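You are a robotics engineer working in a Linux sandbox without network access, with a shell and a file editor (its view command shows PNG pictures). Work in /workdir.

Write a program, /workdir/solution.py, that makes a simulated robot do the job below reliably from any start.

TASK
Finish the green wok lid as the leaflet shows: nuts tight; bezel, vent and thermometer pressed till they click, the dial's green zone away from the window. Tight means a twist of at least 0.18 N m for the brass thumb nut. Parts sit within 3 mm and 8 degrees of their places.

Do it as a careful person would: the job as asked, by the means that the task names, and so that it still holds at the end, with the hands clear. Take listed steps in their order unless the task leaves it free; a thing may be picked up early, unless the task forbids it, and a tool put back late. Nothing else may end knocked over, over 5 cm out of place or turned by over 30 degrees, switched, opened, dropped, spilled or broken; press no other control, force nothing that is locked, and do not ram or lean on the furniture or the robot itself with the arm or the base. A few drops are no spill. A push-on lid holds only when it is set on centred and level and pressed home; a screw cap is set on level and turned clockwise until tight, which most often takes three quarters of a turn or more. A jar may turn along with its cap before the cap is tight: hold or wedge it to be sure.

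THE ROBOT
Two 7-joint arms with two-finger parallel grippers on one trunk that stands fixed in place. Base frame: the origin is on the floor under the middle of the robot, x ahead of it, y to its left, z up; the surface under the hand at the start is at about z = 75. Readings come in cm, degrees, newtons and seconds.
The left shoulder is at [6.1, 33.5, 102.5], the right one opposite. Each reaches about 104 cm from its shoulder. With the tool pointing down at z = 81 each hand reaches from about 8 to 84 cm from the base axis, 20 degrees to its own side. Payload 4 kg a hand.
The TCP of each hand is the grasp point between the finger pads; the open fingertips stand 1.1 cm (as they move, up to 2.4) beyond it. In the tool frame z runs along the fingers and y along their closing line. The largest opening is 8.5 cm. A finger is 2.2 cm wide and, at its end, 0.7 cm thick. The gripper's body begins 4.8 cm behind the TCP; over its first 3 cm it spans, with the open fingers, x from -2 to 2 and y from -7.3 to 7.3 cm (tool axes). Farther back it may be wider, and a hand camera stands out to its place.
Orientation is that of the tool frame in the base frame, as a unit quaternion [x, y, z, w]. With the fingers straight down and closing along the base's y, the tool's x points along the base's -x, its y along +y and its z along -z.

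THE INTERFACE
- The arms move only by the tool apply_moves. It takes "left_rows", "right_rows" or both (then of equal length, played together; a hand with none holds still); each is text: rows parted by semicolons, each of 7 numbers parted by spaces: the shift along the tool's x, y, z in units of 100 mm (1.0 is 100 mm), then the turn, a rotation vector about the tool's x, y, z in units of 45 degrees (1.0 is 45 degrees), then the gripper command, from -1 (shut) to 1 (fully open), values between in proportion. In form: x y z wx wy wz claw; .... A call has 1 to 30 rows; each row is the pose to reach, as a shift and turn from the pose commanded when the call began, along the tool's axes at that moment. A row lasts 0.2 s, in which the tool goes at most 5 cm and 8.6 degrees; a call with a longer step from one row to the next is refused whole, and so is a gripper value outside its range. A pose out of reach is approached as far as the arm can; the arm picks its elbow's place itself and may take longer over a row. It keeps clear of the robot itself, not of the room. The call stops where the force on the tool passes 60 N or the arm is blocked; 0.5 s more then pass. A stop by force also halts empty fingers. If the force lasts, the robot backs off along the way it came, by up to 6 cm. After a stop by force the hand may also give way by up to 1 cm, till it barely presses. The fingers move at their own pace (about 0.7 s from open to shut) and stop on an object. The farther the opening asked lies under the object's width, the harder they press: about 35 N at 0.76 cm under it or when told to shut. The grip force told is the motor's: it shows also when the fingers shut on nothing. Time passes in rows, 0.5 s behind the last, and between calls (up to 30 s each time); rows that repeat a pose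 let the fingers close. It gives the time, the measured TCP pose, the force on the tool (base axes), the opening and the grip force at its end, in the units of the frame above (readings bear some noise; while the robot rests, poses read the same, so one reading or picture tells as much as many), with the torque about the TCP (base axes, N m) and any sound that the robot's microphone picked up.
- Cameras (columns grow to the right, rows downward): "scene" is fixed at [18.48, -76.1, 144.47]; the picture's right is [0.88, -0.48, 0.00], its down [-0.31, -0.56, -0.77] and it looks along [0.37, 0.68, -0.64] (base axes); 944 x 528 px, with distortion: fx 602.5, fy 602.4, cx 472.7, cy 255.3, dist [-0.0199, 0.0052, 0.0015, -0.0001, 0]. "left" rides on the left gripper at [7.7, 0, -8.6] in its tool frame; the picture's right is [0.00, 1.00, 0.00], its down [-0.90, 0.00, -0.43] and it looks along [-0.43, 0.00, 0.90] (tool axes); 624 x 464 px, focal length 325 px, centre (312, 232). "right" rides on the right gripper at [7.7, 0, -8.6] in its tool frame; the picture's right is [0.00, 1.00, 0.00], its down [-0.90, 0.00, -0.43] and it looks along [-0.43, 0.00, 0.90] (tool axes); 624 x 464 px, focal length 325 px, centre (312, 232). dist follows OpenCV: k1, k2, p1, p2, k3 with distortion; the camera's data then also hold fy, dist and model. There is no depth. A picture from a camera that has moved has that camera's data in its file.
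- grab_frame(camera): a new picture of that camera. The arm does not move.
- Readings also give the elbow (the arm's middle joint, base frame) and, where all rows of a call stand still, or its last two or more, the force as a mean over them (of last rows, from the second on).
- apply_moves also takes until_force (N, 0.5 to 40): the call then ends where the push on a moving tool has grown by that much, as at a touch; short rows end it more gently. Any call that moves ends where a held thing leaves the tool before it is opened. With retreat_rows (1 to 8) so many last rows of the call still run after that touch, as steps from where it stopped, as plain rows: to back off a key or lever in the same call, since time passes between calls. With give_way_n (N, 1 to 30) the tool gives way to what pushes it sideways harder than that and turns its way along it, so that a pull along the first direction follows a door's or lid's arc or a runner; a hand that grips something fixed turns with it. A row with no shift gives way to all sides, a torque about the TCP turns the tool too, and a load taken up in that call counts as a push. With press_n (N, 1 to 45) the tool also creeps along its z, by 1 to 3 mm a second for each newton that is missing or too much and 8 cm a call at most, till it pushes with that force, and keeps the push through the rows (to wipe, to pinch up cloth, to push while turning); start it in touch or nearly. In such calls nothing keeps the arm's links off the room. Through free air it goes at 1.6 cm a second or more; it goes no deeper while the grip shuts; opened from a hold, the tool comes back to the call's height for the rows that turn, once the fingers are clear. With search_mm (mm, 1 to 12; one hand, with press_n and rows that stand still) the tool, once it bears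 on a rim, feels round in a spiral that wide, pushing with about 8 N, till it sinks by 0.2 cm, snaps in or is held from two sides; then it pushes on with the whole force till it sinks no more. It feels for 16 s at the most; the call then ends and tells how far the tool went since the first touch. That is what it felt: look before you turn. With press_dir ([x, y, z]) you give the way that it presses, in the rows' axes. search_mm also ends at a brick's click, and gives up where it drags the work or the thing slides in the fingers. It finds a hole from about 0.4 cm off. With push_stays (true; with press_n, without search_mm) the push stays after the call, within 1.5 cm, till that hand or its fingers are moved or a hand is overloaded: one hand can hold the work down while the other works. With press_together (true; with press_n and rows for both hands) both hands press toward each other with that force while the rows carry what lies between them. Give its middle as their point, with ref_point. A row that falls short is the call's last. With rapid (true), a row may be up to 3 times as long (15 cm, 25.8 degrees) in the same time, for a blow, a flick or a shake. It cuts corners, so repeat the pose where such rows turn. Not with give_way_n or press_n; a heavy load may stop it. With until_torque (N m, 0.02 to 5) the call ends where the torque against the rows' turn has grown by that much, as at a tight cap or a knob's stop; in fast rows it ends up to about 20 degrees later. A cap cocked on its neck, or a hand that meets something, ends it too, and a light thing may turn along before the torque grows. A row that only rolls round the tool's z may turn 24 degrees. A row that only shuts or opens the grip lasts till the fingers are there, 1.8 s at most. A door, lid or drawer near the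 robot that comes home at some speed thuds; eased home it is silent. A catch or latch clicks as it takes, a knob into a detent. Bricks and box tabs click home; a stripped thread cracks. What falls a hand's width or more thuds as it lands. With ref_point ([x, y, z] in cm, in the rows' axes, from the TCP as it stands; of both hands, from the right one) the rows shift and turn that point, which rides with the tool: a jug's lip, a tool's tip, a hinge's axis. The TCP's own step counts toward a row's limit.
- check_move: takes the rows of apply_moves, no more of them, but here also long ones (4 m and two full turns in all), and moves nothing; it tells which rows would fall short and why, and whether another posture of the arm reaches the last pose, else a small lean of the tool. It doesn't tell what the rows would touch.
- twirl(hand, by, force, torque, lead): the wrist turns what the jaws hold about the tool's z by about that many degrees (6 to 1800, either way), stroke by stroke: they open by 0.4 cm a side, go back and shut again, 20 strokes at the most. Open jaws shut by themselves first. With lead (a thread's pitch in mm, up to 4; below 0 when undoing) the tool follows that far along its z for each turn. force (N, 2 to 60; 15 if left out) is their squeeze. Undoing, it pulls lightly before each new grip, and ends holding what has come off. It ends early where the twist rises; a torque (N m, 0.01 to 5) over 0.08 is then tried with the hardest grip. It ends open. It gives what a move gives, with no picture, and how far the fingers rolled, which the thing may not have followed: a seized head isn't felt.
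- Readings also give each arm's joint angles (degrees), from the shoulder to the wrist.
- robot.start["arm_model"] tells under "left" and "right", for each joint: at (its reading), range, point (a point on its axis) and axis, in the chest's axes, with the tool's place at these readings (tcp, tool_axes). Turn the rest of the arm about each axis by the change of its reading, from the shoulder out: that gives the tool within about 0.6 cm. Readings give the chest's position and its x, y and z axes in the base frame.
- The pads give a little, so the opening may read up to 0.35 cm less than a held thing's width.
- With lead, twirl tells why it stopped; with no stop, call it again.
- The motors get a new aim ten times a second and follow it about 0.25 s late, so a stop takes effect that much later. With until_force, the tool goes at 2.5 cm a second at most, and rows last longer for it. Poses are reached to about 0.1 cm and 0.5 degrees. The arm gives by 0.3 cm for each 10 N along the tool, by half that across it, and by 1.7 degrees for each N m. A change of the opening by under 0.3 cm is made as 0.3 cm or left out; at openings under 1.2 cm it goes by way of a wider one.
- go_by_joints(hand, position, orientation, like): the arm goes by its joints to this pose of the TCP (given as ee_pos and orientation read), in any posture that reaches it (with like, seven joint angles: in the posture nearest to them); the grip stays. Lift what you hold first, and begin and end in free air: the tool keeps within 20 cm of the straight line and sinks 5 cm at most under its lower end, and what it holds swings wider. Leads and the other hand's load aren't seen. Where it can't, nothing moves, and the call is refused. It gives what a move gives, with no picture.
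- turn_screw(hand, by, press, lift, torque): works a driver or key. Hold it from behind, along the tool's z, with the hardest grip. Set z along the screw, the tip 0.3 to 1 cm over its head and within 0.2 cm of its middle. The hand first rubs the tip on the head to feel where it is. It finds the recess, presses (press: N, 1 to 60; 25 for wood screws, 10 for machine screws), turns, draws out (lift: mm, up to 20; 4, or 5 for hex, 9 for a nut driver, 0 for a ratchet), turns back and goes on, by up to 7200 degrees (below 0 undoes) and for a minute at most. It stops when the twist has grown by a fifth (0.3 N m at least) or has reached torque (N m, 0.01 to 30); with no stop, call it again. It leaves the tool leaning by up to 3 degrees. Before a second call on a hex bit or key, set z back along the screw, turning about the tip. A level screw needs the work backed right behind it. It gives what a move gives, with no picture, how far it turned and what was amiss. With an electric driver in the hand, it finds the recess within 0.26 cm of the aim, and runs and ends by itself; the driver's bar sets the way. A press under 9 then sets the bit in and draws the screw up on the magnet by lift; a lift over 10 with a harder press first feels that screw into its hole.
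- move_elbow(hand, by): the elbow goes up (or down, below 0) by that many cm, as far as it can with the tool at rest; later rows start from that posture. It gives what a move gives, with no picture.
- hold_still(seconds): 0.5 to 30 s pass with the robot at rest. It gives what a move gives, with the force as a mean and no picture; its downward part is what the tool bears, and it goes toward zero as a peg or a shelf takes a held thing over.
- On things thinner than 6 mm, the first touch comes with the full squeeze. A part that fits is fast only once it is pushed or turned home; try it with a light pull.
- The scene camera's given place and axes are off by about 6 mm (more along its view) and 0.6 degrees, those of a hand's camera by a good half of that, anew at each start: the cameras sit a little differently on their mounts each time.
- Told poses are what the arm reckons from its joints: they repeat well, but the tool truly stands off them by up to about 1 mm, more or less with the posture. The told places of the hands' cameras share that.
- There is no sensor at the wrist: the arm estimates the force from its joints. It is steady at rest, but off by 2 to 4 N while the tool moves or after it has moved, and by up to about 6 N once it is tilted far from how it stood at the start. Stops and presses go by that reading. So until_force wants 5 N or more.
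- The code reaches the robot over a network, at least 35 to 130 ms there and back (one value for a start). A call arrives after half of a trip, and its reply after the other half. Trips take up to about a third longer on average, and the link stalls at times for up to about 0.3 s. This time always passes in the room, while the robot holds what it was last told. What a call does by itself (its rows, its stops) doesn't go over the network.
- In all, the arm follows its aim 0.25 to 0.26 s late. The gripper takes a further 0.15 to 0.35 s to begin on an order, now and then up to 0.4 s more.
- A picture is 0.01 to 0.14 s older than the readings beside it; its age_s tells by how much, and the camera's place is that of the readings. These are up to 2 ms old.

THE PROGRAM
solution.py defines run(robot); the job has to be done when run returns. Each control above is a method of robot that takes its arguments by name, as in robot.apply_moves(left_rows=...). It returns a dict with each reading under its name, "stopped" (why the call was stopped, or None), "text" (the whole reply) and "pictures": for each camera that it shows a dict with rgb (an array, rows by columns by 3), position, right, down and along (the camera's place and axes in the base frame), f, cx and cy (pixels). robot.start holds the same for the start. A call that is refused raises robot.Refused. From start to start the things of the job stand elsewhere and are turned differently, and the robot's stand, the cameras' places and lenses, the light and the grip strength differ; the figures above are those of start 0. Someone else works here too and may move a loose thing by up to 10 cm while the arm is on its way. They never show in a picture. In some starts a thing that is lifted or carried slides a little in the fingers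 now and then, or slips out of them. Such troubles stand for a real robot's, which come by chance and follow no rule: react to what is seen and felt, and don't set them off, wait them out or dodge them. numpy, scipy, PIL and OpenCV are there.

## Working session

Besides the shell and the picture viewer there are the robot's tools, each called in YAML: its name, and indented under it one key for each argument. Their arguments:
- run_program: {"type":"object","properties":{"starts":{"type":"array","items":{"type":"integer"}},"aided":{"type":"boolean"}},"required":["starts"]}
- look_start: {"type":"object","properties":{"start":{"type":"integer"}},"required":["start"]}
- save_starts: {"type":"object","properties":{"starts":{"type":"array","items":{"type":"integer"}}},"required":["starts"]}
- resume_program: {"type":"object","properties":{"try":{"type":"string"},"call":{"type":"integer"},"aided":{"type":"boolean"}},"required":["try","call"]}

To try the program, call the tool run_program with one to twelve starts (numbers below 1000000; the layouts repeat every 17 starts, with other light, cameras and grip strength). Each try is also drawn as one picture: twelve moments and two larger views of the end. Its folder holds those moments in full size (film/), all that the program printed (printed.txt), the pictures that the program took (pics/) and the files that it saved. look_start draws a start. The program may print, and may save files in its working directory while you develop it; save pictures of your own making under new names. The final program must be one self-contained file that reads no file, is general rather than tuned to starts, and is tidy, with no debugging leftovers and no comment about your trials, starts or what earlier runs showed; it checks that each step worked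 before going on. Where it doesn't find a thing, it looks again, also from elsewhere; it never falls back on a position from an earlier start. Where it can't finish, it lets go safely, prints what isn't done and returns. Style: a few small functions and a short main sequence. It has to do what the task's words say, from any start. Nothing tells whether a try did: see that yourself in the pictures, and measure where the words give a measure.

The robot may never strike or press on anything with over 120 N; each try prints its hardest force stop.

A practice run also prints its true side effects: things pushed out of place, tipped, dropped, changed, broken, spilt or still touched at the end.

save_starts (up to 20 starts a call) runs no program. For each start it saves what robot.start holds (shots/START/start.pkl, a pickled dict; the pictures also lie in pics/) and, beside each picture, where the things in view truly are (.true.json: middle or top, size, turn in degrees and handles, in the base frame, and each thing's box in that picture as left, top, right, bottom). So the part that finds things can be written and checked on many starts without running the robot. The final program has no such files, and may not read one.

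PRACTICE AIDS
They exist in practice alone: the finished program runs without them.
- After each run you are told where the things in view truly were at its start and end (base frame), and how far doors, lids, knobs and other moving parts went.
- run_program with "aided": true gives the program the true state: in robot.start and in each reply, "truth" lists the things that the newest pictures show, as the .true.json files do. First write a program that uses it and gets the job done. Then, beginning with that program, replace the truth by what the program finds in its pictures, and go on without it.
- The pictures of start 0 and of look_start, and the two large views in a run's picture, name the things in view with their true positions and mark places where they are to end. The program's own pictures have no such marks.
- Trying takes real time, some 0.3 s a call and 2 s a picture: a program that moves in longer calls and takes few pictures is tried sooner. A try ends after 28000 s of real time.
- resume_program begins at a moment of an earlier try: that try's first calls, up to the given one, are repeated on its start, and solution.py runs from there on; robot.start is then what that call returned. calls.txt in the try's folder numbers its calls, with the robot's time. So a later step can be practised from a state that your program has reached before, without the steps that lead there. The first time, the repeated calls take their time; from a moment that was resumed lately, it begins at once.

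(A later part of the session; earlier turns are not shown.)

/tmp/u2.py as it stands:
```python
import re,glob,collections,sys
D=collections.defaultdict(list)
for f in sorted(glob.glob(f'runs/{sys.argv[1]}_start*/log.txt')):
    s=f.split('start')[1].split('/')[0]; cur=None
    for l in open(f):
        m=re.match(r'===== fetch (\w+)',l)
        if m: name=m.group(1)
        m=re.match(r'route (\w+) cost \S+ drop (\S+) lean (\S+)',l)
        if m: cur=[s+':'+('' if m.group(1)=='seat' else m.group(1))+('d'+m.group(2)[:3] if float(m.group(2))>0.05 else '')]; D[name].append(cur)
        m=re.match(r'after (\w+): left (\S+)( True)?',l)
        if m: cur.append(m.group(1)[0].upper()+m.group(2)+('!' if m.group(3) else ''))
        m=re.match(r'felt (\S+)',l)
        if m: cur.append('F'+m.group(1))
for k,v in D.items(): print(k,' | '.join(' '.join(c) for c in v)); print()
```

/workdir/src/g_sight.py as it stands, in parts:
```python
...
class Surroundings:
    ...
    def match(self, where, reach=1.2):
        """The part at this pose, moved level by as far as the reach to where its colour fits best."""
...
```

run_program:
  starts: [0,1,2,3,4,5,9,10,11,15,7,14]
  aided: true

```text
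start 0: the program ran to its end; ended at 1127 s after 385 calls; force stops 0; side effects: none; picture: runs/012_start0/film.png
truly, at the start (base frame, cm): green wok lid middle [67.8, -6.0, 80.5], turned -88.0 degrees; orange window seal middle [57.8, 23.8, 77.0], turned -87.0 degrees; window pane middle [65.9, 23.3, 77.0], turned -90.0 degrees; heat shield middle [75.8, -31.5, 76.3], turned -90.0 degrees; beech lid bar middle [62.8, -36.2, 75.8], turned 125.0 degrees; white heat washer middle [52.8, -27.4, 75.4], turned 1.0 degrees; black lid post middle [42.7, -25.4, 76.4], turned 10.0 degrees; white heat washer middle [49.8, -3.5, 75.4], turned -142.0 degrees; black lid post middle [47.7, -43.6, 76.4], turned 78.0 degrees; window bezel middle [63.9, 33.5, 75.6], turned 136.0 degrees; black vent grommet middle [86.7, 28.9, 75.7], turned 127.0 degrees; red steam valve middle [60.6, 7.8, 76.0], turned 119.0 degrees; lid thermometer middle [45.1, 8.2, 76.8], turned -43.0 degrees; brass thumb nut middle [53.6, -39.9, 75.7], turned 85.0 degrees; brass thumb nut middle [70.3, -24.7, 75.7], turned 132.0 degrees
truly, at the end (base frame, cm): green wok lid middle [67.6, -5.3, 80.5], turned -89.0 degrees; window pane middle [61.9, -5.4, 80.2], turned -119.0 degrees; heat shield middle [67.6, -5.3, 80.4], turned -89.0 degrees; beech lid bar middle [67.5, -5.3, 84.2], turned 91.0 degrees; black lid post middle [67.5, -0.1, 82.0], turned 41.0 degrees; black lid post middle [67.6, -10.5, 82.0], turned 120.0 degrees; window bezel middle [62.0, -5.4, 80.2], turned 96.0 degrees; black vent grommet middle [73.4, -1.3, 79.6], turned 108.0 degrees; red steam valve middle [73.4, -1.3, 80.6], turned 127.0 degrees; lid thermometer middle [73.2, -8.9, 79.0], turned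 -90.0 degrees; brass thumb nut middle [67.5, -0.1, 85.6], turned 87.0 degrees; brass thumb nut middle [67.6, -10.5, 85.6], turned 168.0 degrees; eye nut middle [56.3, 51.2, 77.0], turned -90.0 degrees; eye nut middle [56.3, 58.0, 77.0], turned -90.0 degrees; eye nut middle [56.3, 44.4, 77.0], turned -90.0 degrees; black grip end middle [63.3, 51.2, 76.5], turned -90.0 degrees
pane: the pane is not to be seen

start 1: the program ran to its end; ended at 978 s after 321 calls; force stops 0; side effects: none; picture: runs/012_start1/film.png
truly, at the start (base frame, cm): green wok lid middle [60.4, -10.0, 80.5], turned -89.0 degrees; orange window seal middle [53.4, 17.9, 77.0], turned -91.0 degrees; window pane middle [60.2, 18.4, 77.0], turned -96.0 degrees; heat shield middle [70.8, -36.5, 76.3], turned -90.0 degrees; beech lid bar middle [61.7, -33.9, 75.8], turned -81.0 degrees; white heat washer middle [86.3, -39.9, 75.4], turned 138.0 degrees; black lid post middle [46.1, -42.8, 76.4], turned -68.0 degrees; white heat washer middle [41.4, -24.1, 75.4], turned 15.0 degrees; black lid post middle [55.1, -42.7, 76.4], turned -56.0 degrees; window bezel middle [85.2, 13.5, 75.6], turned -19.0 degrees; black vent grommet middle [51.8, 11.4, 76.5], turned -84.0 degrees; red steam valve middle [66.9, 14.8, 76.8], turned 87.0 degrees; lid thermometer middle [41.9, 24.3, 76.8], turned -144.0 degrees; brass thumb nut middle [51.1, -31.0, 75.7], turned 172.0 degrees; brass thumb nut middle [71.9, -47.9, 75.7], turned 104.0 degrees; eye nut middle [51.3, 39.4, 77.0], turned -90.0 degrees
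truly, at the end (base frame, cm): green wok lid middle [60.0, -9.7, 80.5], turned -89.0 degrees; window pane middle [54.4, -9.8, 80.2], turned -126.0 degrees; white heat washer middle [60.0, -4.5, 79.9], turned 45.0 degrees; window bezel middle [54.4, -9.7, 80.2], turned -66.0 degrees; eye nut middle [51.3, 53.0, 77.0], turned -90.0 degrees; eye nut middle [51.3, 46.2, 77.0], turned -90.0 degrees; beech grip end middle [58.3, 53.0, 76.5], turned -90.0 degrees; eye nut middle [51.3, 39.4, 77.0], turned -90.0 degrees; black grip end middle [58.3, 46.2, 76.5], turned -90.0 degrees; green grip end middle [58.3, 39.4, 76.5], turned -90.0 degrees; black long grip middle [65.8, 53.0, 78.1], turned -90.0 degrees; beech long grip middle [65.8, 46.2, 78.1], turned -90.0 degrees; green long grip middle [65.8, 39.4, 78.1], turned -90.0 degrees
washer: the washer has left the fingers

start 2: the program ran to its end; ended at 991 s after 322 calls; force stops 1, the hardest at 60 N; side effects: none; picture: runs/012_start2/film.png
truly, at the start (base frame, cm): green wok lid middle [67.2, 2.7, 80.5], turned -85.0 degrees; orange window seal middle [58.1, 33.3, 77.0], turned -90.0 degrees; window pane middle [65.8, 33.6, 77.0], turned -94.0 degrees; heat shield middle [75.8, -21.5, 76.3], turned -90.0 degrees; beech lid bar middle [64.7, -17.3, 75.8], turned -1.0 degrees; white heat washer middle [61.7, -31.0, 75.4], turned -173.0 degrees; black lid post middle [51.9, -34.5, 76.4], turned 35.0 degrees; white heat washer middle [74.8, -36.9, 75.4], turned 40.0 degrees; black lid post middle [59.4, -37.7, 76.4], turned -51.0 degrees; window bezel middle [77.2, 23.9, 76.2], turned 93.0 degrees; black vent grommet middle [47.4, 1.3, 75.7], turned -5.0 degrees; red steam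 valve middle [59.8, 42.6, 76.0], turned 88.0 degrees; lid thermometer middle [62.4, 26.9, 77.6], turned -167.0 degrees; brass thumb nut middle [81.7, -29.3, 75.7], turned 92.0 degrees; brass thumb nut middle [42.6, -23.8, 75.7], turned 68.0 degrees
truly, at the end (base frame, cm): green wok lid middle [67.1, 3.1, 80.5], turned -86.0 degrees; window pane middle [61.6, 2.7, 80.2], turned -122.0 degrees; heat shield middle [67.1, 3.0, 80.4], turned -86.0 degrees; beech lid bar middle [67.0, 3.1, 84.2], turned 93.0 degrees; black lid post middle [67.4, -2.1, 82.0], turned 58.0 degrees; black lid post middle [66.7, 8.3, 82.0], turned -1.0 degrees; window bezel middle [61.5, 2.7, 80.2], turned 51.0 degrees; black vent grommet middle [72.6, 7.4, 79.7], turned -3.0 degrees; red steam valve middle [72.6, 7.4, 80.6], turned 53.0 degrees; lid thermometer middle [72.9, -0.2, 78.9], turned -78.0 degrees; brass thumb nut middle [66.7, 8.3, 85.6], turned 76.0 degrees; green grip end middle [63.3, 54.4, 76.5], turned -90.0 degrees; green long grip middle [70.8, 54.4, 78.1], turned -90.0 degrees

start 3: the program ran to its end; ended at 621 s after 285 calls; force stops 0; side effects: none; picture: runs/012_start3/film.png
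truly, at the start (base frame, cm): green wok lid middle [69.6, -7.7, 80.5], turned -89.0 degrees; orange window seal middle [63.1, 23.3, 77.0], turned -90.0 degrees; window pane middle [70.9, 23.3, 77.0], turned -90.0 degrees; heat shield middle [80.8, -31.5, 76.3], turned -90.0 degrees; beech lid bar middle [75.2, -35.0, 75.8], turned -83.0 degrees; white heat washer middle [50.5, -2.1, 75.4], turned -153.0 degrees; black lid post middle [49.5, -17.5, 76.4], turned -24.0 degrees; white heat washer middle [62.4, -36.6, 75.4], turned -2.0 degrees; black lid post middle [48.6, -25.4, 76.4], turned -51.0 degrees; window bezel middle [61.4, 31.6, 75.6], turned -110.0 degrees; black vent grommet middle [79.3, 31.1, 75.7], turned 37.0 degrees; red steam valve middle [72.8, 15.9, 76.8], turned -76.0 degrees; lid thermometer middle [43.3, 3.4, 76.8], turned -150.0 degrees; brass thumb nut middle [63.4, -49.4, 75.7], turned 170.0 degrees; brass thumb nut middle [69.1, -29.5, 75.7], turned 28.0 degrees; eye nut middle [61.3, 44.4, 77.0], turned -90.0 degrees
truly, at the end (base frame, cm): green wok lid middle [69.6, -7.7, 80.5], turned -89.0 degrees; window pane middle [64.0, -7.7, 80.2], turned -119.0 degrees; heat shield middle [80.8, -31.5, 76.3], turned -90.0 degrees; beech lid bar middle [75.2, -35.0, 75.8], turned -83.0 degrees; white heat washer middle [69.7, -12.8, 79.9], turned -172.0 degrees; black lid post middle [49.5, -17.5, 76.4], turned -24.0 degrees; white heat washer middle [69.6, -2.5, 79.9], turned 26.0 degrees; black lid post middle [48.6, -25.4, 76.4], turned -51.0 degrees; window bezel middle [64.0, -7.7, 80.2], turned -128.0 degrees; black vent grommet middle [75.4, -3.6, 79.7], turned 10.0 degrees; red steam valve middle [75.4, -3.6, 80.6], turned -86.0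 degrees; lid thermometer middle [75.3, -11.2, 78.9], turned -92.0 degrees; brass thumb nut middle [63.4, -49.4, 75.7], turned 170.0 degrees; brass thumb nut middle [69.1, -29.5, 75.7], turned 28.0 degrees; eye nut middle [61.3, 51.2, 77.0], turned -90.0 degrees; eye nut middle [61.3, 58.0, 77.0], turned -90.0 degrees
seal: the seal is not to be seen
shield: the shield cannot be taken
shield: the shield cannot be taken
shield: the shield cannot be taken
shield: the shield cannot be taken
Not done: shield, post, post, bar, nut, nut

start 4: the program ran to its end; ended at 963 s after 320 calls; force stops 0; side effects: none; picture: runs/012_start4/film.png
truly, at the start (base frame, cm): green wok lid middle [66.2, 1.5, 80.5], turned -84.0 degrees; orange window seal middle [58.8, 28.6, 77.0], turned -92.0 degrees; window pane middle [66.1, 28.4, 77.0], turned -96.0 degrees; heat shield middle [75.8, -26.5, 76.3], turned -90.0 degrees; beech lid bar middle [73.2, -39.2, 75.8], turned 156.0 degrees; white heat washer middle [67.5, -17.3, 75.4], turned 138.0 degrees; black lid post middle [43.5, -5.8, 76.4], turned -14.0 degrees; white heat washer middle [51.4, -20.8, 75.4], turned -126.0 degrees; black lid post middle [60.2, -22.2, 76.4], turned 50.0 degrees; window bezel middle [76.4, 24.6, 76.4], turned -94.0 degrees; black vent grommet middle [65.7, 36.4, 75.7], turned 120.0 degrees; red steam valve middle [58.0, 34.0, 76.0], turned -85.0 degrees; lid thermometer middle [83.1, 33.0, 76.8], turned -65.0 degrees; brass thumb nut middle [51.1, -41.4, 75.7], turned 142.0 degrees; brass thumb nut middle [53.9, -34.6, 75.7], turned 37.0 degrees; eye nut middle [56.3, 49.4, 77.0], turned -90.0 degrees
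truly, at the end (base frame, cm): green wok lid middle [66.6, 1.6, 80.5], turned -81.0 degrees; window pane middle [61.1, 0.6, 80.2], turned -116.0 degrees; heat shield middle [66.5, 1.5, 80.4], turned -81.0 degrees; beech lid bar middle [66.6, 1.6, 84.2], turned -81.0 degrees; black lid post middle [65.7, 6.7, 82.0], turned -1.0 degrees; black lid post middle [67.4, -3.5, 82.0], turned 76.0 degrees; window bezel middle [61.1, 0.7, 80.2], turned -115.0 degrees; black vent grommet middle [71.7, 6.4, 79.7], turned 102.0 degrees; red steam valve middle [71.7, 6.4, 80.6], turned -105.0 degrees; lid thermometer middle [72.7, -1.1, 78.9], turned -78.0 degrees; brass thumb nut middle [65.7, 6.7, 85.6], turned 66.0 degrees; eye nut middle [56.3, 56.2, 77.0], turned -90.0 degrees; eye nut middle [56.3, 49.4, 77.0], turned -90.0 degrees; eye nut middle [56.3, 63.0, 77.0], turned -90.0 degrees; green grip end middle [63.3, 49.4, 76.5], turned -90.0 degrees; green long grip middle [70.8, 49.4, 78.1], turned -90.0 degrees

start 5: the program ran to its end; ended at 1018 s after 317 calls; force stops 0; side effects: none; picture: runs/012_start5/film.png
truly, at the start (base frame, cm): green wok lid middle [65.9, 7.3, 80.5], turned -92.0 degrees; orange window seal middle [58.1, 38.3, 77.0], turned -90.0 degrees; window pane middle [65.9, 38.3, 77.0], turned -90.0 degrees; heat shield middle [75.8, -16.5, 76.3], turned -90.0 degrees; beech lid bar middle [64.8, -17.9, 75.8], turned -90.0 degrees; white heat washer middle [49.7, -15.8, 75.4], turned 165.0 degrees; black lid post middle [48.0, 16.5, 76.4], turned -155.0 degrees; white heat washer middle [54.9, -20.0, 75.4], turned 71.0 degrees; black lid post middle [47.0, -4.6, 76.4], turned -10.0 degrees; window bezel middle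 [88.8, 40.2, 75.6], turned 168.0 degrees; black vent grommet middle [46.9, 24.1, 75.7], turned -114.0 degrees; red steam valve middle [51.0, 41.7, 76.0], turned -82.0 degrees; lid thermometer middle [75.3, 33.4, 77.6], turned 177.0 degrees; brass thumb nut middle [38.6, -25.2, 75.7], turned -132.0 degrees; brass thumb nut middle [62.8, -32.1, 75.7], turned -178.0 degrees; eye nut middle [56.3, 59.4, 77.0], turned -90.0 degrees
truly, at the end (base frame, cm): green wok lid middle [66.1, 7.7, 80.5], turned -91.0 degrees; window pane middle [60.6, 7.8, 80.2], turned -120.0 degrees; heat shield middle [66.1, 7.7, 80.4], turned -91.0 degrees; beech lid bar middle [66.1, 7.8, 84.2], turned -90.0 degrees; black lid post middle [66.0, 2.6, 82.0], turned -166.0 degrees; black lid post middle [66.1, 12.9, 82.0], turned 32.0 degrees; window bezel middle [60.5, 7.8, 80.2], turned 168.0 degrees; black vent grommet middle [71.9, 11.7, 79.7], turned -122.0 degrees; red steam valve middle [71.9, 11.7, 80.6], turned -113.0 degrees; lid thermometer middle [71.6, 4.1, 79.0], turned -94.0 degrees; brass thumb nut middle [66.1, 12.9, 85.6], turned -115.0 degrees; green grip end middle [63.3, 59.4, 76.5], turned -90.0 degrees
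washer: the fingers did not get the washer

start 9: the program ran to its end; ended at 991 s after 313 calls; force stops 0; side effects: none; picture: runs/012_start9/film.png
truly, at the start (base frame, cm): green wok lid middle [62.3, -6.2, 80.5], turned -94.0 degrees; orange window seal middle [53.1, 23.3, 77.0], turned -90.0 degrees; window pane middle [60.9, 23.3, 77.0], turned -90.0 degrees; heat shield middle [70.8, -31.5, 76.3], turned -90.0 degrees; beech lid bar middle [63.8, -30.5, 75.8], turned -106.0 degrees; white heat washer middle [54.4, -42.1, 75.4], turned 39.0 degrees; black lid post middle [41.5, -1.8, 76.4], turned -133.0 degrees; white heat washer middle [52.8, -26.4, 75.4], turned -10.0 degrees; black lid post middle [36.6, -13.1, 76.4], turned 112.0 degrees; window bezel middle [74.3, 22.9, 76.1], turned -69.0 degrees; black vent grommet middle [45.5, 12.3, 75.7], turned -155.0 degrees; red steam valve middle [55.6, 29.7, 76.0], turned 135.0 degrees; lid thermometer middle [73.9, 13.7, 76.8], turned -57.0 degrees; brass thumb nut middle [47.2, -28.2, 75.7], turned 57.0 degrees; brass thumb nut middle [59.3, -43.8, 75.7], turned -72.0 degrees; eye nut middle [51.3, 44.4, 77.0], turned -90.0 degrees
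truly, at the end (base frame, cm): green wok lid middle [62.4, -6.2, 80.5], turned -94.0 degrees; window pane middle [56.8, -5.9, 80.2], turned -114.0 degrees; heat shield middle [62.3, -6.2, 80.4], turned -94.0 degrees; beech lid bar middle [62.4, -6.2, 84.2], turned -94.0 degrees; black lid post middle [62.8, -1.1, 82.0], turned 150.0 degrees; window bezel middle [56.8, -5.8, 80.2], turned -104.0 degrees; black vent grommet middle [68.5, -2.6, 79.7], turned 129.0 degrees; red steam valve middle [68.5, -2.6, 80.6], turned 80.0 degrees; lid thermometer middle [67.7, -10.2, 79.0], turned -94.0 degrees; brass thumb nut middle [62.0, -11.4, 85.6], turned 51.0 degrees; brass thumb nut middle [62.8, -1.0, 85.6], turned -59.0 degrees; eye nut middle [51.3, 51.2, 77.0], turned -90.0 degrees; eye nut middle [51.3, 58.0, 77.0], turned -90.0 degrees; eye nut middle [51.3, 44.4, 77.0], turned -90.0 degrees; black grip end middle [58.3, 51.2, 76.5], turned -90.0 degrees; beech grip end middle [58.3, 58.0, 76.5], turned -90.0 degrees

start 10: the program ran to its end; ended at 1074 s after 354 calls; force stops 0; side effects: none; picture: runs/012_start10/film.png
truly, at the start (base frame, cm): green wok lid middle [60.8, -12.0, 80.5], turned 180.0 degrees; orange window seal middle [53.4, 17.8, 77.0], turned -81.0 degrees; window pane middle [61.6, 17.9, 77.0], turned -100.0 degrees; heat shield middle [70.8, -36.5, 76.3], turned -90.0 degrees; beech lid bar middle [60.5, -45.0, 75.8], turned 113.0 degrees; white heat washer middle [45.9, -34.2, 75.4], turned -69.0 degrees; black lid post middle [41.9, -40.7, 76.4], turned -42.0 degrees; white heat washer middle [31.0, -26.5, 75.4], turned -2.0 degrees; black lid post middle [53.6, -30.8, 76.4], turned -72.0 degrees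; window bezel middle [72.3, 10.5, 76.3], turned 66.0 degrees; black vent grommet middle [42.9, 1.7, 75.7], turned -157.0 degrees; red steam valve middle [46.0, 19.4, 76.0], turned 107.0 degrees; lid thermometer middle [80.2, 24.7, 76.8], turned -128.0 degrees; brass thumb nut middle [41.8, -23.9, 75.7], turned -163.0 degrees; brass thumb nut middle [40.8, -47.5, 75.7], turned -73.0 degrees; eye nut middle [51.3, 39.4, 77.0], turned -90.0 degrees
truly, at the end (base frame, cm): green wok lid middle [60.0, -12.0, 80.5], turned 179.0 degrees; window pane middle [60.2, -6.4, 80.2], turned -102.0 degrees; heat shield middle [60.0, -11.9, 80.4], turned -1.0 degrees; beech lid bar middle [60.1, -11.9, 84.2], turned 179.0 degrees; black lid post middle [54.9, -11.9, 82.0], turned 8.0 degrees; black lid post middle [65.2, -12.1, 82.0], turned -34.0 degrees; window bezel middle [60.2, -6.4, 80.2], turned 36.0 degrees; black vent grommet middle [63.9, -17.9, 79.7], turned 174.0 degrees; red steam valve middle [63.9, -17.9, 80.6], turned 65.0 degrees; lid thermometer middle [56.3, -17.5, 78.9], turned 178.0 degrees; brass thumb nut middle [54.8, -11.8, 85.6], turned -168.0 degrees; brass thumb nut middle [65.2, -12.1, 85.6], turned -67.0 degrees; eye nut middle [51.3, 53.0, 77.0], turned -90.0 degrees; eye nut middle [51.3, 46.2, 77.0], turned -90.0 degrees; beech grip end middle [58.3, 53.0, 76.5], turned -90.0 degrees; eye nut middle [51.3, 39.4, 77.0], turned -90.0 degrees
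thermometer: the thermometer has left the fingers
bar: the bar has left the fingers

start 11: the program ran to its end; ended at 949 s after 290 calls; force stops 0; side effects: none; picture: runs/012_start11/film.png
truly, at the start (base frame, cm): green wok lid middle [62.5, -7.5, 80.5], turned -89.0 degrees; orange window seal middle [53.1, 23.3, 77.0], turned -90.0 degrees; window pane middle [60.9, 23.3, 77.0], turned -90.0 degrees; heat shield middle [70.8, -31.5, 76.3], turned -90.0 degrees; beech lid bar middle [61.8, -43.0, 75.8], turned 54.0 degrees; white heat washer middle [48.4, -34.4, 75.4], turned -97.0 degrees; black lid post middle [58.7, -26.1, 76.4], turned -44.0 degrees; white heat washer middle [30.4, -22.6, 75.4], turned 35.0 degrees; black lid post middle [58.3, -32.6, 76.4], turned 112.0 degrees; window bezel middle [81.3, 17.5, 75.6], turned -11.0 degrees; black vent grommet middle [80.7, 29.8, 75.7], turned 92.0 degrees; red steam valve middle [52.7, 11.5, 76.0], turned -70.0 degrees; lid thermometer middle [40.4, 14.7, 76.8], turned -69.0 degrees; brass thumb nut middle [37.2, -6.5, 75.7], turned 32.0 degrees; brass thumb nut middle [39.2, -14.7, 75.7], turned 44.0 degrees; eye nut middle [51.3, 44.4, 77.0], turned -90.0 degrees
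truly, at the end (base frame, cm): green wok lid middle [63.0, -7.1, 80.5], turned -91.0 degrees; window pane middle [57.4, -7.0, 80.2], turned -111.0 degrees; heat shield middle [63.1, -7.1, 80.4], turned -91.0 degrees; beech lid bar middle [62.9, -7.1, 84.2], turned 89.0 degrees; window bezel middle [57.4, -7.0, 80.2], turned -43.0 degrees; black vent grommet middle [68.9, -3.3, 79.7], turned 62.0 degrees; red steam valve middle [68.9, -3.3, 80.6], turned -92.0 degrees; lid thermometer middle [68.5, -10.9, 78.9], turned -91.0 degrees; brass thumb nut middle [63.2, -1.9, 85.6], turned 40.0 degrees; eye nut middle [51.3, 51.2, 77.0], turned -90.0 degrees; eye nut middle [51.3, 58.0, 77.0], turned -90.0 degrees; eye nut middle [51.3, 44.4, 77.0], turned -90.0 degrees; black grip end middle [58.3, 51.2, 76.5], turned -90.0 degrees; beech grip end middle [58.3, 58.0, 76.5], turned -90.0 degrees; green grip end middle [58.3, 44.4, 76.5], turned -90.0 degrees; beech long grip middle [65.8, 51.2, 78.1], turned -90.0 degrees

start 15: the program ran to its end; ended at 994 s after 308 calls; force stops 0; side effects: none; picture: runs/012_start15/film.png
truly, at the start (base frame, cm): green wok lid middle [62.6, -3.0, 80.5], turned -87.0 degrees; orange window seal middle [53.1, 28.3, 77.0], turned -90.0 degrees; window pane middle [60.7, 27.8, 77.0], turned -95.0 degrees; heat shield middle [70.8, -26.5, 76.3], turned -90.0 degrees; beech lid bar middle [60.2, -30.5, 75.8], turned -87.0 degrees; white heat washer middle [80.4, -34.8, 75.4], turned -153.0 degrees; black lid post middle [54.5, -25.0, 76.4], turned -88.0 degrees; white heat washer middle [37.6, -18.5, 75.4], turned 109.0 degrees; black lid post middle [45.3, -24.2, 76.4], turned 117.0 degrees; window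 bezel middle [36.6, 30.4, 75.6], turned -152.0 degrees; black vent grommet middle [39.8, -8.6, 75.7], turned -162.0 degrees; red steam valve middle [40.9, 8.0, 76.0], turned -49.0 degrees; lid thermometer middle [40.4, 17.6, 76.8], turned 160.0 degrees; brass thumb nut middle [63.0, -42.8, 75.7], turned 66.0 degrees; brass thumb nut middle [31.9, -18.2, 75.7], turned 101.0 degrees
truly, at the end (base frame, cm): green wok lid middle [62.8, -3.1, 80.5], turned -89.0 degrees; window pane middle [57.3, -3.3, 80.2], turned -114.0 degrees; heat shield middle [62.8, -3.1, 80.4], turned 91.0 degrees; beech lid bar middle [62.7, -3.2, 84.2], turned -89.0 degrees; black lid post middle [62.9, -8.3, 82.0], turned -77.0 degrees; black lid post middle [62.7, 2.0, 82.0], turned 138.0 degrees; window bezel middle [57.2, -3.2, 80.2], turned 174.0 degrees; black vent grommet middle [68.5, 1.0, 79.7], turned -131.0 degrees; red steam valve middle [68.5, 1.0, 80.6], turned -39.0 degrees; lid thermometer middle [68.5, -6.6, 79.0], turned -87.0 degrees; brass thumb nut middle [62.7, 2.1, 85.6], turned 108.0 degrees; black long grip middle [65.8, 63.0, 78.1], turned -90.0 degrees
nut: the nut is not where it was

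start 7: the program ran to its end; ended at 1009 s after 325 calls; force stops 0; side effects: none; picture: runs/012_start7/film.png
truly, at the start (base frame, cm): green wok lid middle [49.2, 0.8, 80.5], turned 92.0 degrees; orange window seal middle [58.1, 33.3, 77.0], turned -90.0 degrees; window pane middle [65.2, 33.1, 77.0], turned -96.0 degrees; heat shield middle [75.3, -21.5, 76.3], turned -91.0 degrees; beech lid bar middle [68.1, -19.6, 75.8], turned -93.0 degrees; white heat washer middle [54.9, -23.9, 75.4], turned -50.0 degrees; black lid post middle [58.6, -34.4, 76.4], turned 71.0 degrees; white heat washer middle [82.6, -26.4, 75.4], turned 77.0 degrees; black lid post middle [76.0, 3.0, 76.4], turned -25.0 degrees; window bezel middle [77.7, 29.7, 76.2], turned 145.0 degrees; black vent grommet middle [61.8, 41.1, 75.7], turned 67.0 degrees; red steam valve middle [77.2, 19.8, 76.0], turned 32.0 degrees; lid thermometer middle [68.7, 8.7, 76.8], turned -66.0 degrees; brass thumb nut middle [62.9, -23.4, 75.7], turned 74.0 degrees; brass thumb nut middle [66.5, -1.9, 75.7], turned 78.0 degrees
truly, at the end (base frame, cm): green wok lid middle [49.2, 1.0, 80.5], turned 89.0 degrees; window pane middle [54.7, 0.9, 80.2], turned -128.0 degrees; heat shield middle [49.2, 1.0, 80.4], turned -91.0 degrees; beech lid bar middle [49.2, 1.0, 84.2], turned -91.0 degrees; black lid post middle [49.1, -4.1, 82.0], turned 100.0 degrees; black lid post middle [49.3, 6.2, 82.0], turned -33.0 degrees; window bezel middle [54.8, 0.9, 80.2], turned 86.0 degrees; black vent grommet middle [43.3, -2.9, 79.7], turned 15.0 degrees; red steam valve middle [43.3, -2.9, 80.6], turned -9.0 degrees; lid thermometer middle [43.7, 4.7, 78.9], turned 89.0 degrees;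 brass thumb nut middle [49.1, -4.2, 85.6], turned 75.0 degrees; brass thumb nut middle [49.3, 6.2, 85.6], turned 65.0 degrees; eye nut middle [56.3, 54.4, 77.0], turned -90.0 degrees; eye nut middle [56.3, 61.2, 77.0], turned -90.0 degrees; green grip end middle [63.3, 54.4, 76.5], turned -90.0 degrees; black grip end middle [63.3, 61.2, 76.5], turned -90.0 degrees
bar: the bar has left the fingers

start 14: the program ran to its end; ended at 951 s after 305 calls; force stops 0; side effects: none; picture: runs/012_start14/film.png
truly, at the start (base frame, cm): green wok lid middle [65.3, -6.0, 80.5], turned -90.0 degrees; orange window seal middle [58.1, 23.3, 77.0], turned -90.0 degrees; window pane middle [65.9, 23.3, 77.0], turned -90.0 degrees; heat shield middle [75.8, -31.5, 76.3], turned -90.0 degrees; beech lid bar middle [64.8, -36.1, 75.8], turned -78.0 degrees; white heat washer middle [52.2, -27.8, 75.4], turned 70.0 degrees; black lid post middle [57.4, -28.2, 76.4], turned -88.0 degrees; white heat washer middle [44.6, -41.7, 75.4], turned 112.0 degrees; black lid post middle [46.9, -12.7, 76.4], turned 74.0 degrees; window bezel middle [73.6, 27.5, 76.3], turned -165.0 degrees; black vent grommet middle [70.6, 12.5, 76.5], turned -92.0 degrees; red steam valve middle [48.2, 2.1, 76.0], turned -55.0 degrees; lid thermometer middle [47.0, 28.9, 76.8], turned -122.0 degrees; brass thumb nut middle [85.0, -38.7, 75.7], turned 75.0 degrees; brass thumb nut middle [54.3, -36.4, 75.7], turned 166.0 degrees; eye nut middle [56.3, 44.4, 77.0], turned -90.0 degrees
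truly, at the end (base frame, cm): green wok lid middle [65.3, -6.0, 80.5], turned -91.0 degrees; window pane middle [59.7, -5.8, 80.2], turned -124.0 degrees; heat shield middle [65.4, -5.9, 80.4], turned -91.0 degrees; beech lid bar middle [65.4, -5.9, 84.2], turned -91.0 degrees; black lid post middle [65.2, -11.1, 82.0], turned -59.0 degrees; black lid post middle [65.5, -0.8, 82.0], turned 104.0 degrees; window bezel middle [59.7, -5.8, 80.2], turned 154.0 degrees; black vent grommet middle [71.2, -2.1, 79.7], turned -131.0 degrees; red steam valve middle [71.2, -2.1, 80.6], turned -75.0 degrees; lid thermometer middle [70.9, -9.7, 79.0], turned -90.0 degrees; brass thumb nut middle [65.2, -11.2, 85.6], turned 101.0 degrees; brass thumb nut middle [65.5, -0.8, 85.6], turned 172.0 degrees; eye nut middle [56.3, 51.2, 77.0], turned -90.0 degrees; eye nut middle [56.3, 58.0, 77.0], turned -90.0 degrees; eye nut middle [56.3, 44.4, 77.0], turned -90.0 degrees; black grip end middle [63.3, 51.2, 76.5], turned -90.0 degrees
```

```bash
cd /workdir; python3 /tmp/u2.py 012; grep -l "heard: pop" runs/012*/log.txt; ./lgx 012_start2 "fetch thermo" 0 62 150 | grep -v look | sed -E 's/ F \[[^]]*\]//' 
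```

```text
seal 0:d0.6 L0.56 | 1:d0.7 L0.69 | 10:d0.7 L0.61 | 11:d0.5 L0.48 | 14:d0.6 L0.54 | 15:d0.6 L0.56 | 2:d0.6 L0.51 | 3:d0.6 L0.65 | 4:d0.6 L0.54 | 5:d0.7 L0.68 | 7:d0.7 L0.56 | 9:d0.7 L0.65

pane 0:d0.1 L0.12 F0.02 | 1:d0.1 L0.19 | 10:d0.2 L0.19 | 11:d0.1 L0.18 | 14:d0.1 L0.05 | 15:d0.1 L0.08 | 2:d0.1 L0.20 | 3:d0.3 L0.32 | 4:d0.1 L0.09 | 5:d0.1 L0.06 | 7:d0.1 L0.07 F0.02 | 9:d0.2 L0.28 F0.03

bezel 0: L0.04 P-0.24 F0.04 | 1: L0.11 P-0.17 F0.08 | 10: L-0.05 P-0.17 F0.08 | 11: L-0.02 P-0.36 F0.13 | 14: L0.24 P-0.08 F0.11 | 15: L0.20 P-0.31 F0.05 | 2:d0.0 L0.05 P0.02 F0.05 | 3: L0.02 P-0.21 F0.20 | 4: L0.04 P-0.27 F0.08 | 5: L-0.00 P-0.28 F0.09 | 7: L0.06 P-0.02 F0.10 | 9: L0.38 S-0.12 P-0.11 F0.11

thermometer 0: L1.31 P-0.54! | 1: L0.85 P-0.22! | 10: | 10: L1.59 S0.87 P-0.22! | 11: L1.28 P-0.16! | 14: L1.18 P-0.08! | 15: L1.18 P-0.20! | 2: L1.18 P-0.19 F0.10 | 3: L1.22 P-0.20 F0.12 | 4: L1.17 P-0.31 F0.11 | 5: L1.30 P-0.19! | 7: L0.82 P-0.76! | 9: L1.27 P-0.01!

grommet 0: L0.30 P-0.09 | 1: L0.05 P-0.10 F-0.01 | 10:d0.0 L0.15 P-0.03 F0.03 | 11: L0.24 P0.01 F0.18 | 14: L0.19 P-0.25! | 15: L0.07 P-0.26! | 2:d0.1 L0.17 P-0.08! F0.11 | 3: L0.22 P0.02! F0.24 | 4: L0.14 P-0.08 F0.06 | 5: L0.24 P-0.25! | 7: L0.24 P0.03 F0.00 | 9:d0.0 L0.11 P-0.03!

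valve 0:tabled0.0 | 0:table | 0:d0.1 L0.42 P0.20! | 1: L0.14 P-0.96! | 10: L0.11 P-0.03! | 11: L0.12 P-0.10! | 14: L0.14 P0.00! | 15: L0.00 P-0.26! | 2: L0.18 P-0.42! | 3:d0.0 L0.32 P0.20! | 4: L0.15 P-0.00! | 5: L0.07 P-0.05! | 7: L0.19 P0.05! | 9: L0.14 P0.01!

washer 0: L6.27 S-0.16 F0.04 | 0: L6.16 S-0.11 F-0.03 | 1: L-0.11 F0.02 | 1: F-0.02 | 10:d0.0 L6.23 S-0.07 | 10: L0.12 F0.08 | 11:d0.1 L0.01 | 11: L0.01 F0.09 | 14:d0.1 L0.02 | 14: L-0.03 F-0.02 | 15: L-0.03 F0.03 | 15: L6.15 S-0.07 | 2: L-0.14 F0.08 | 2: L0.02 F0.08 | 3: L0.13 | 3: L-0.05 F0.04 | 4: L0.03 | 4: L0.06 F0.05 | 5: L0.05 F0.02 | 5: L6.20 S-0.09 F-0.03 | 7: L0.15 | 7: L6.25 S-0.04 F0.04 | 9:d0.1 L-0.02 F-0.04 | 9:d0.0 L4.74 S-0.10 F0.05

shield 0:d0.6 L0.35 | 1:d0.5 L0.27 | 10:d0.6 L0.48 | 11:d0.5 L0.57 | 14:d0.5 L0.30 | 15:d0.6 L0.35 | 2:d0.8 L0.60 | 4:d0.9 L0.72 | 5:d0.8 L0.66 | 7:d0.6 L0.41 | 9:d0.6 L0.38

post 0: L0.27 F0.04 | 0: L-0.14 | 1: L-0.08 | 1: L-0.09 | 10: L-0.07 | 10: L-0.01 | 11: L-0.05 | 11: L-0.04 | 14: L0.02 | 14: L-0.09 | 15: L-0.07 | 15: L0.24 | 2: L0.38 S0.21 | 2: L-0.02 | 4: L-0.04 | 4: L-0.07 | 5: L-0.03 | 5: L-0.10 | 7: L-0.02 | 7: L0.31 S0.23 F0.01 | 9: L-0.01 | 9: L-0.13

bar 0: L-0.09 | 1: L1.02 S-0.07 F-0.05 | 10: | 10: L-0.04 | 11: L-0.08 | 14: L-0.08 | 15: L-0.08 | 2: L-0.04 | 4: L-0.03 | 5: L0.96 S-0.13 | 7: | 7: L0.91 S-0.08 | 9: L-0.04 F0.01

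nut 0: | 0:table | 0: L0.60 S0.30 | 0: L0.61 S0.33 | 1: L0.60 S0.24 | 1: L0.60 S0.19 | 10: L0.63 S0.36 | 10: L0.62 S0.32 | 11: L0.63 S0.34 | 11: L0.69 S0.32 | 14: L0.63 S0.44 | 14:tabled0.1 | 14: L0.65 S0.52 | 15: L0.63 S0.24 | 15: L0.58 S0.20 | 2: L0.62 S0.23 | 2:table | 2:d0.0 L0.62 S0.23 | 4:table | 4: L0.75 S0.24 | 4: L0.60 S0.48 | 5: L0.64 S0.20 | 5: L0.54 S0.17 | 7: L0.67 S0.42 | 7: L0.63 S0.37 | 9: L0.60 S0.43 | 9: L0.61 S0.40

runs/012_start2/log.txt
===== fetch thermometer left cost 3.3 from [62.43 26.73 75.77] ax[-0.01 -0. ] h-167.9 held [-0.51 0. 5.01] ax[ 9.95 -0. ] h70.3 leans 10 10
 #79 t158 left=12 [62.59 27.12 85.21] w4.96/0 | 
sighted 1.57 [ 0.02 0.1 -0. ] [62.45 26.83 75.77] ax[-0.02 -0.01] h-167.4
 #81 t160 left=4 [62.47 27.19 82.79] w4.96/0 | 
 #82 t162 left=7 until_force=7 [62.46 27.16 80.79] w4.96/0 | 
 #83 t163 left=1 [62.46 27.15 80.77] w3.96/20 | 
 #84 t165 left=3 [62.48 27.19 84.77] w3.96/20 | 
held thermometer met 0.76 best 0 0.00 moved [ 0.01 -0. -0.02] [-0.18 -0.25 -0.03] w 3.96
route seat cost 2.4 drop 0.00 lean 10
 #86 t169 left=16 [72.34 -0.31 92. ] w3.96/20 | 
held thermometer met 0.76 best 0 0.00 moved [ 0. 0.01 -0.02] [-0.04 -0.24 -0.05] w 3.96
lid met 0.77 [67.15 2.58 75.01] ax[-0.23 0.07] h-85.4
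 #88 t171 left=7 [72.64 -0.48 85.86] w3.96/19 | 
held thermometer met 0.77 best 0 0.00 moved [ 0.01 0. -0. ] [-0.06 0.18 -0.05] w 3.96
lid met 0.71 [67.15 2.57 75.05] ax[ 0.02 -0.03] h-85.5
 #90 t172 left=3 [72.7 -0.45 84.88] w3.96/19 | 
 #91 t174 left=10 until_force=7 [72.67 -0.43 83.27] w3.96/20 | TOUCH
after lower: left 1.18 lateral [0.01 0.07]
 #92 t181 left=30 until_force=33 [73.01 -0.53 81.9 ] w3.96/19 | 
after push: left -0.19 False
 #93 t183 left=1 [73. -0.53 81.9 ] w5.00/0 | 
 #94 t185 left=4 [72.8 -0.54 85.74] w5.00/0 | 
 #95 t186 left=2 [73.03 -0.54 88.59] w5.00/0 | 
lid met 0.72 [67.1 2.59 75.04] ax[-0.16 -0.05] h-85.4
in place? met 0.83 colour 0.22 [-0.02 0.02 0.74] ax[-0.33 0.27] h4.2 10 [0.75 0.81 0.83 0.83 0.8 0.27 0.24 0.21]
empty hand left cost 1.7 lean 20
 #97 t188 left=6 [72.72 -0.56 86.87] w2.01/0 | 
 #98 t189 left=4 [72.87 -0.56 84.55] w2.01/0 | 
 #99 t190 left=3 [72.74 -0.62 84.4 ] w2.01/0 | 
 #100 t195 left=30 until_force=33 [72.95 -0.77 83.34] w1.04/0 | stopped in row 22 (left hand): the force on the tool passed its 
felt 0.10
 #101 t196 left=3 [72.95 -0.77 87.2 ] w2.04/0 | 
lid met 0.75 [67.08 2.55 75.04] ax[0.03 0.02] h-85.5
in place? met 0.83 colour 0.57 [-0.01 -0. -0.11] ax[-0.85 0.59] h9.4 10 [0.83 0.77 0.66 0.32 0.22 0.21 0.18 0.12]
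DONE thermometer
===== fetch grommet left cost 3.4 from [47.37 1.35 75.03] ax[-0.01 -0. ] h-0.0 held [-0.18 0. 3.27] ax[9.95 0. ] h10.2 leans 10 10
 #103 t201 left=13 [46.98 1.26 82.77] w3.32/0 | 
sighted 1.43 [-0.05 -0.13 0. ] [47.32 1.22 75.03] ax[-0.01 -0. ] h-0.0
 #105 t203 left=4 [46.93 1.15 80.34] w3.32/0 | 
 #106 t205 left=7 until_force=7 [46.95 1.13 78.2 ] w3.32/0 | 
 #107 t207 left=1 [46.95 1.13 78.21] w2.40/32 | 
 #108 t208 left=3 [46.95 1.12 82.28] w2.40/32 | 
held grommet met 0.63 best 0 0.00 moved [ 0.06 -0. -0.06] [-0.02 -0.88 -0. ] w 2.4
route seat cost 1.1 drop 0.16 lean 11
 #110 t211 left=12 [72.15 6.98 90.09] w2.40/32 | 
held grommet met 0.58 best 0 0.00 moved [0.02 0. 0. ] [0.06 1.05 0.01] w 2.4
lid met 0.74 [67.16 2.58 75.04] ax[-0.07 -0.01] h-84.9
 #112 t213 left=7 [72.1 6.99 84.04] w2.40/33 | 
held grommet met 0.54 best 0 0.00 moved [ 0.03 -0. 0. ] [0.01 1.44 0. ] w 2.4
lid met 0.66 [67.12 2.61 75.07] ax[ 0.17 -0.08] h-85.0
 #114 t215 left=3 [72.21 6.99 83.09] w2.40/32 | 
 #115 t216 left=4 until_force=7 [72.26 6.94 82.25] w2.40/33 | 
after lower: left 0.17 lateral [ 0.07 -0.06]
```

```bash
cd /workdir; python3 - <<'E'
import re,glob,collections
for f in sorted(glob.glob('runs/012_start*/log.txt')):
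    out=[];prev=None
    for l in open(f):
        m=re.search(r' w(\S+)/(\d+)',l)
        if m: prev=m
        m=re.match(r'===== fetch (\w+) (\w)',l)
        if m: want=m
        if l.startswith('held') and want: out.append('%s%s %s/%s'%(want.group(1)[:3],want.group(2).upper(),prev.group(1),prev.group(2))); want=None
    print(f[9:16],' '.join(out))
E
./lg 012_start2 1 2000 600 | grep -E "#100 |pop" | cut -c1-420; ./lgx 012_start2 "heard: pop" 6 18 150 | grep -v look | sed -E 's/ F \[[^]]*\]//'
```

```text
start0/ seaL 0.81/34 panL 4.59/34 bezL 5.96/27 theR 3.92/28 groL 2.41/35 valR 2.35/34 valL 2.35/35 valL 2.32/34 wasR 2.35/26 wasR 2.27/22 shiR 3.39/34 posL 1.85/24 posR 1.88/27 barR 2.80/34 nutR 2.49/34 nutR 2.49/34 nutR 2.49/34
start1/ seaR 0.84/37 panL 4.56/29 bezL 5.88/22 theR 3.96/22 groR 2.35/32 valL 2.35/29 wasL 2.35/23 wasR 2.28/22 shiR 3.40/29 posR 1.76/22 posR 1.84/26 barR 2.81/29 nutR 2.59/36 nutR 2.56/36
start10 seaR 0.84/32 panL 4.56/26 bezL 5.97/25 theL 3.91/22 theL 3.95/25 groR 2.36/31 valR 2.36/31 wasR 2.36/24 wasL 2.28/18 shiR 3.38/31 posR 1.79/22 posR 1.79/19 barR 2.81/0 barR 2.81/31 nutR 2.55/31 nutL 2.51/30
start11 seaL 0.85/33 panL 4.55/32 bezL 5.96/32 theR 3.96/32 groL 2.39/32 valR 2.37/32 wasR 2.28/30 wasL 2.32/30 shiR 3.40/32 posR 1.77/28 posR 1.84/33 barR 2.81/32 nutL 2.48/33 nutR 2.55/33
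start14 seaL 0.86/42 panL 4.60/40 bezL 5.93/37 theR 3.98/37 groL 2.30/41 valR 2.38/41 wasR 2.38/0 wasR 2.26/38 shiR 3.39/41 posL 1.76/29 posR 1.87/42 barR 2.81/41 nutR 2.54/41 nutR 2.61/35 nutR 2.54/41
start15 seaL 0.85/35 panL 4.59/30 bezR 5.92/28 theR 3.94/27 groL 2.41/35 valL 2.35/34 wasL 2.35/27 wasR 2.35/26 shiR 3.40/34 posL 1.87/27 posL 1.84/28 barR 2.79/34 nutL 2.55/29 nutR 2.55/34
start2/ seaL 0.80/33 panL 4.56/26 bezL 5.92/20 theL 3.96/20 groL 2.40/32 valL 2.36/26 wasR 2.36/23 wasR 2.36/25 shiR 3.40/29 posR 1.89/26 posR 1.84/19 barR 2.81/26 nutL 2.48/26 nutR 2.60/32 nutR 2.60/32
start3/ seaL 0.80/34 panL 4.56/28 bezL 5.92/24 theR 3.96/24 groL 2.36/34 valL 2.36/28 wasR 2.28/21 wasR 2.36/22
start4/ seaL 0.84/38 panL 4.56/37 bezL 5.96/37 theL 3.96/36 groL 2.32/37 valL 2.37/37 wasL 2.28/29 wasR 2.24/28 shiR 3.40/37 posL 1.81/32 posR 1.76/32 barR 2.80/37 nutR 2.48/36 nutL 2.60/37 nutR 2.48/37
start5/ seaL 0.84/37 panL 4.56/36 bezL 5.97/33 theL 3.95/29 groL 2.36/36 valL 2.36/36 wasL 2.28/22 wasL 2.32/28 shiR 3.38/36 posL 1.79/31 posR 1.86/37 barR 2.81/36 nutL 2.55/36 nutR 2.47/36
start7/ seaL 0.79/35 panL 4.56/27 bezL 5.93/26 theL 3.96/27 groL 2.28/28 valL 2.35/35 wasR 2.35/22 wasR 2.35/26 shiR 3.41/34 posR 1.87/29 posL 1.87/28 barR 2.81/35 barR 2.81/34 nutR 2.57/34 nutR 2.52/34
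start9/ seaL 0.80/38 panL 4.56/29 bezL 5.97/30 theL 3.93/30 groR 2.31/37 valL 2.36/37 wasR 2.28/24 wasR 2.36/29 shiR 3.40/37 posL 1.84/32 posR 1.89/30 barR 2.81/37 nutR 2.48/37 nutR 2.52/37
 #100 t195 left=30 until_force=33 [72.95 -0.77 83.34] F [-2. 0. 3.] Tz 0.03 w1.04/0 | stopped in row 22 (left hand): the force on the tool passed its limit at 60 N (the readings are from after the stop); the commanded pose is now the measured one heard: snap 
 #117 t223 left=1 [72.41 6.99 81.97] F [ 2. -0. 4.] Tz 0.15 w3.28/0 | heard: pop 
lid met 0.66 [67.12 2.61 75.07] ax[ 0.17 -0.08] h-85.0
 #114 t215 left=3 [72.21 6.99 83.09] w2.40/32 | 
 #115 t216 left=4 until_force=7 [72.26 6.94 82.25] w2.40/33 | 
after lower: left 0.17 lateral [ 0.07 -0.06]
 #116 t222 left=30 until_force=33 [72.34 6.99 82. ] w2.40/33 | TOUCH
after push: left -0.08 True
 #117 t223 left=1 [72.41 6.99 81.97] w3.28/0 | heard: pop 
 #118 t224 left=3 [72.38 7.02 86.36] w3.28/0 | 
lid met 0.70 [67.11 2.55 75.01] ax[0.29 0.21] h-85.1
in place? met 0.63 colour 0.90 [-0. 0.06 0.25] ax[0.29 1.47] h0.0 4 [0.62 0.63 0.27 0.25]
empty hand left cost 0.7 lean 10
 #120 t227 left=6 [72.93 7.14 86.12] w1.21/0 | 
 #121 t228 left=4 [72.8 7.09 83.64] w1.21/0 | 
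 #122 t234 left=30 until_force=33 [72.85 7.03 82.96] w0.71/0 | TOUCH
felt 0.11
 #123 t235 left=3 [72.8 7.06 86.8 ] w1.21/0 | 
lid met 0.70 [67.14 2.58 75.03] ax[ 0.05 -0.08] h-85.0
in place? met 0.68 colour 0.87 [-0.01 0.05 0.06] ax[0.28 0.5 ] h-0.0 4 [0.68 0.62 0.24 0.22]
DONE grommet
 #125 t240 left=14 [60.09 42.38 84.67] w8.52/0 | 
 #127 t245 left=22 [58.81 46.43 83.64] w8.52/0 | 
```

```bash
cd /workdir; for s in 0 14 2 4; do awk '/fetch nut/{f=1} f' runs/012_start$s/log.txt | grep -E "^held nut|^route|^===|^sighted" | grep -B6 -m1 "route table" | sed -E 's/best 0 0.00 //; s/ax\[[^]]*\] h\S+//g' | cut -c1-110; echo; done; grep -h -A1 -E "^lid met" runs/012_start{0,2,9}/log.txt | grep "in place" | sed -n '1,200p' > /dev/null; for s in 0 2 9; do awk '/fetch washer/{f=1} /fetch shield/{f=0} f' runs/012_start$s/log.txt | grep -E "^in place|^lid met" | grep -B1 "in place" | grep -v '^--' | cut -c1-140 | head -4; done; for f in runs/012*/log.txt; do awk '/fetch thermo/{f=1} /DONE thermo/{f=0} f' $f | grep "^in place" | sed -E 's/.*\[ *\S+ +\S+ +(\S+) *\] ax.* h(\S+) .*/z\1 h\2/' | tr '\n' ' '; echo -n "| "; done
```

```text
===== fetch nut right cost 2.3 from [ 70.36 -24.69  74.99]  held [0.   0.   2.54]  leans 0 0
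sighted 1.61 [-0.03 -0.01  0.  ] [ 70.33 -24.69  74.99] 
held nut met 0.73 moved [-0.04 -0.    0.03] [ 0.01 -0.69  0.  ] w 2.49
route seat cost 2.3 drop 0.00 lean 1
held nut met 0.15 best 6 0.77 moved [-0.34  0.   -0.03] [-0.02  0.1  -0.  ] w 2.44
route table cost 0.0 drop 0.00 lean 1

route seat cost 0.8 drop 0.00 lean 1
held nut met 0.74 moved [ 0.02  0.   -0.02] [-0.04  0.24 -0.  ] w 2.54
held nut met 0.70 moved [-0.01  0.   -0.  ] [-0.02 -0.19  0.  ] w 2.54
===== fetch nut right cost 53.3 from [ 85.   -38.61  74.99]  held [-0.27  0.    2.84]  leans 20 20
sighted 1.48 [ 0.05 -0.04  0.  ] [ 85.04 -38.65  74.99] 
held nut met 0.61 moved [ 0.01 -0.01 -0.08] [-0.06 -1.84 -0.02] w 2.61
route table cost 2.3 drop 0.14 lean 22

route seat cost 0.5 drop 0.00 lean 0
held nut met 0.78 moved [ 0.   -0.   -0.01] [-0.05 -0.13  0.  ] w 2.48
held nut met 0.77 moved [ 0.  0. -0.] [-0.07  0.07 -0.  ] w 2.48
===== fetch nut right cost 51.8 from [ 81.65 -29.21  74.99]  held [-0.14  0.    2.88]  leans 10 10
sighted 1.63 [ 0.04 -0.06  0.  ] [ 81.7  -29.27  74.99] 
held nut met 0.75 moved [ 0.08  0.01 -0.08] [-0.01  1.83 -0.  ] w 2.6
route table cost 0.5 drop 0.00 lean 8

===== fetch nut right cost 50.0 from [ 53.9  -34.63  74.99]  held [ 0.   -0.    2.54]  leans 0 0
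sighted 1.70 [0.05 0.   0.  ] [ 53.95 -34.63  74.99] 
held nut met 0.73 moved [-0.01 -0.01 -0.04] [ 0.07  0.01 -0.  ] w 2.48
route table cost 0.1 drop 0.05 lean 0

lid met 0.56 [67.83 -6.12 75.03] ax[-0.14  0.23] h-87.9
in place? met 0.56 colour 0.91 [-0.07  0.1   0.3 ] ax[-1.06  2.73] h0.0 24 [0.5  0.56 0.27 0.28 0.2  0.14 0.14 0.16]
lid met 0.61 [67.84 -6.11 75.  ] ax[-0.1   0.05] h-87.9
in place? met 0.60 colour 0.72 [-0.08  0.1  -0.03] ax[ 6.21 -6.69] h0.4 216 [0.54 0.54 0.43 0.31 0.22 0.16 0.15 0.17]
lid met 0.60 [67.16  2.68 75.02] ax[0.06 0.06] h-85.2
in place? met 0.59 colour 0.76 [0.04 0.   0.33] ax[-8.84 10.85] h1.0 216 [0.43 0.43 0.34 0.29 0.25 0.18 0.18 0.15]
lid met 0.61 [67.15  2.72 75.01] ax[ 0.11 -0.  ] h-85.2
in place? met 0.61 colour 0.59 [ 0.02 -0.05  0.02] ax[-7.79  7.63] h0.5 216 [0.48 0.41 0.34 0.28 0.16 0.1  0.13 0.25]
lid met 0.59 [62.21 -6.29 75.14] ax[-0.14  0.08] h-94.0
in place? met 0.59 colour 0.91 [ 0.08 -0.01  0.09] ax[-8.    7.66] h0.5 216 [0.51 0.38 0.3  0.17 0.15 0.14 0.14 0.11]
lid met 0.58 [62.21 -6.28 75.12] ax[-0.07  0.16] h-94.0
in place? met 0.54 colour 0.78 [ 0.06 -0.03  0.04] ax[-7.29  7.46] h0.5 216 [0.51 0.28 0.29 0.23 0.2  0.2  0.17 0.15]
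z0.04 h-0.8 | z0.1 h-2.0 | z0.09 h-0.2 | z-0.06 h0.1 | z0.02 h0.8 | z0.05 h1.8 | z0.74 h4.2 z-0.11 h9.4 | z0.23 h-2.2 z-0.05 h-2.2 | z0.42 h3.1 z-0.12 h3.2 | z-0.01 h-3.4 | z-0.03 h0.1 | z0.03 h-0.0 | 
```

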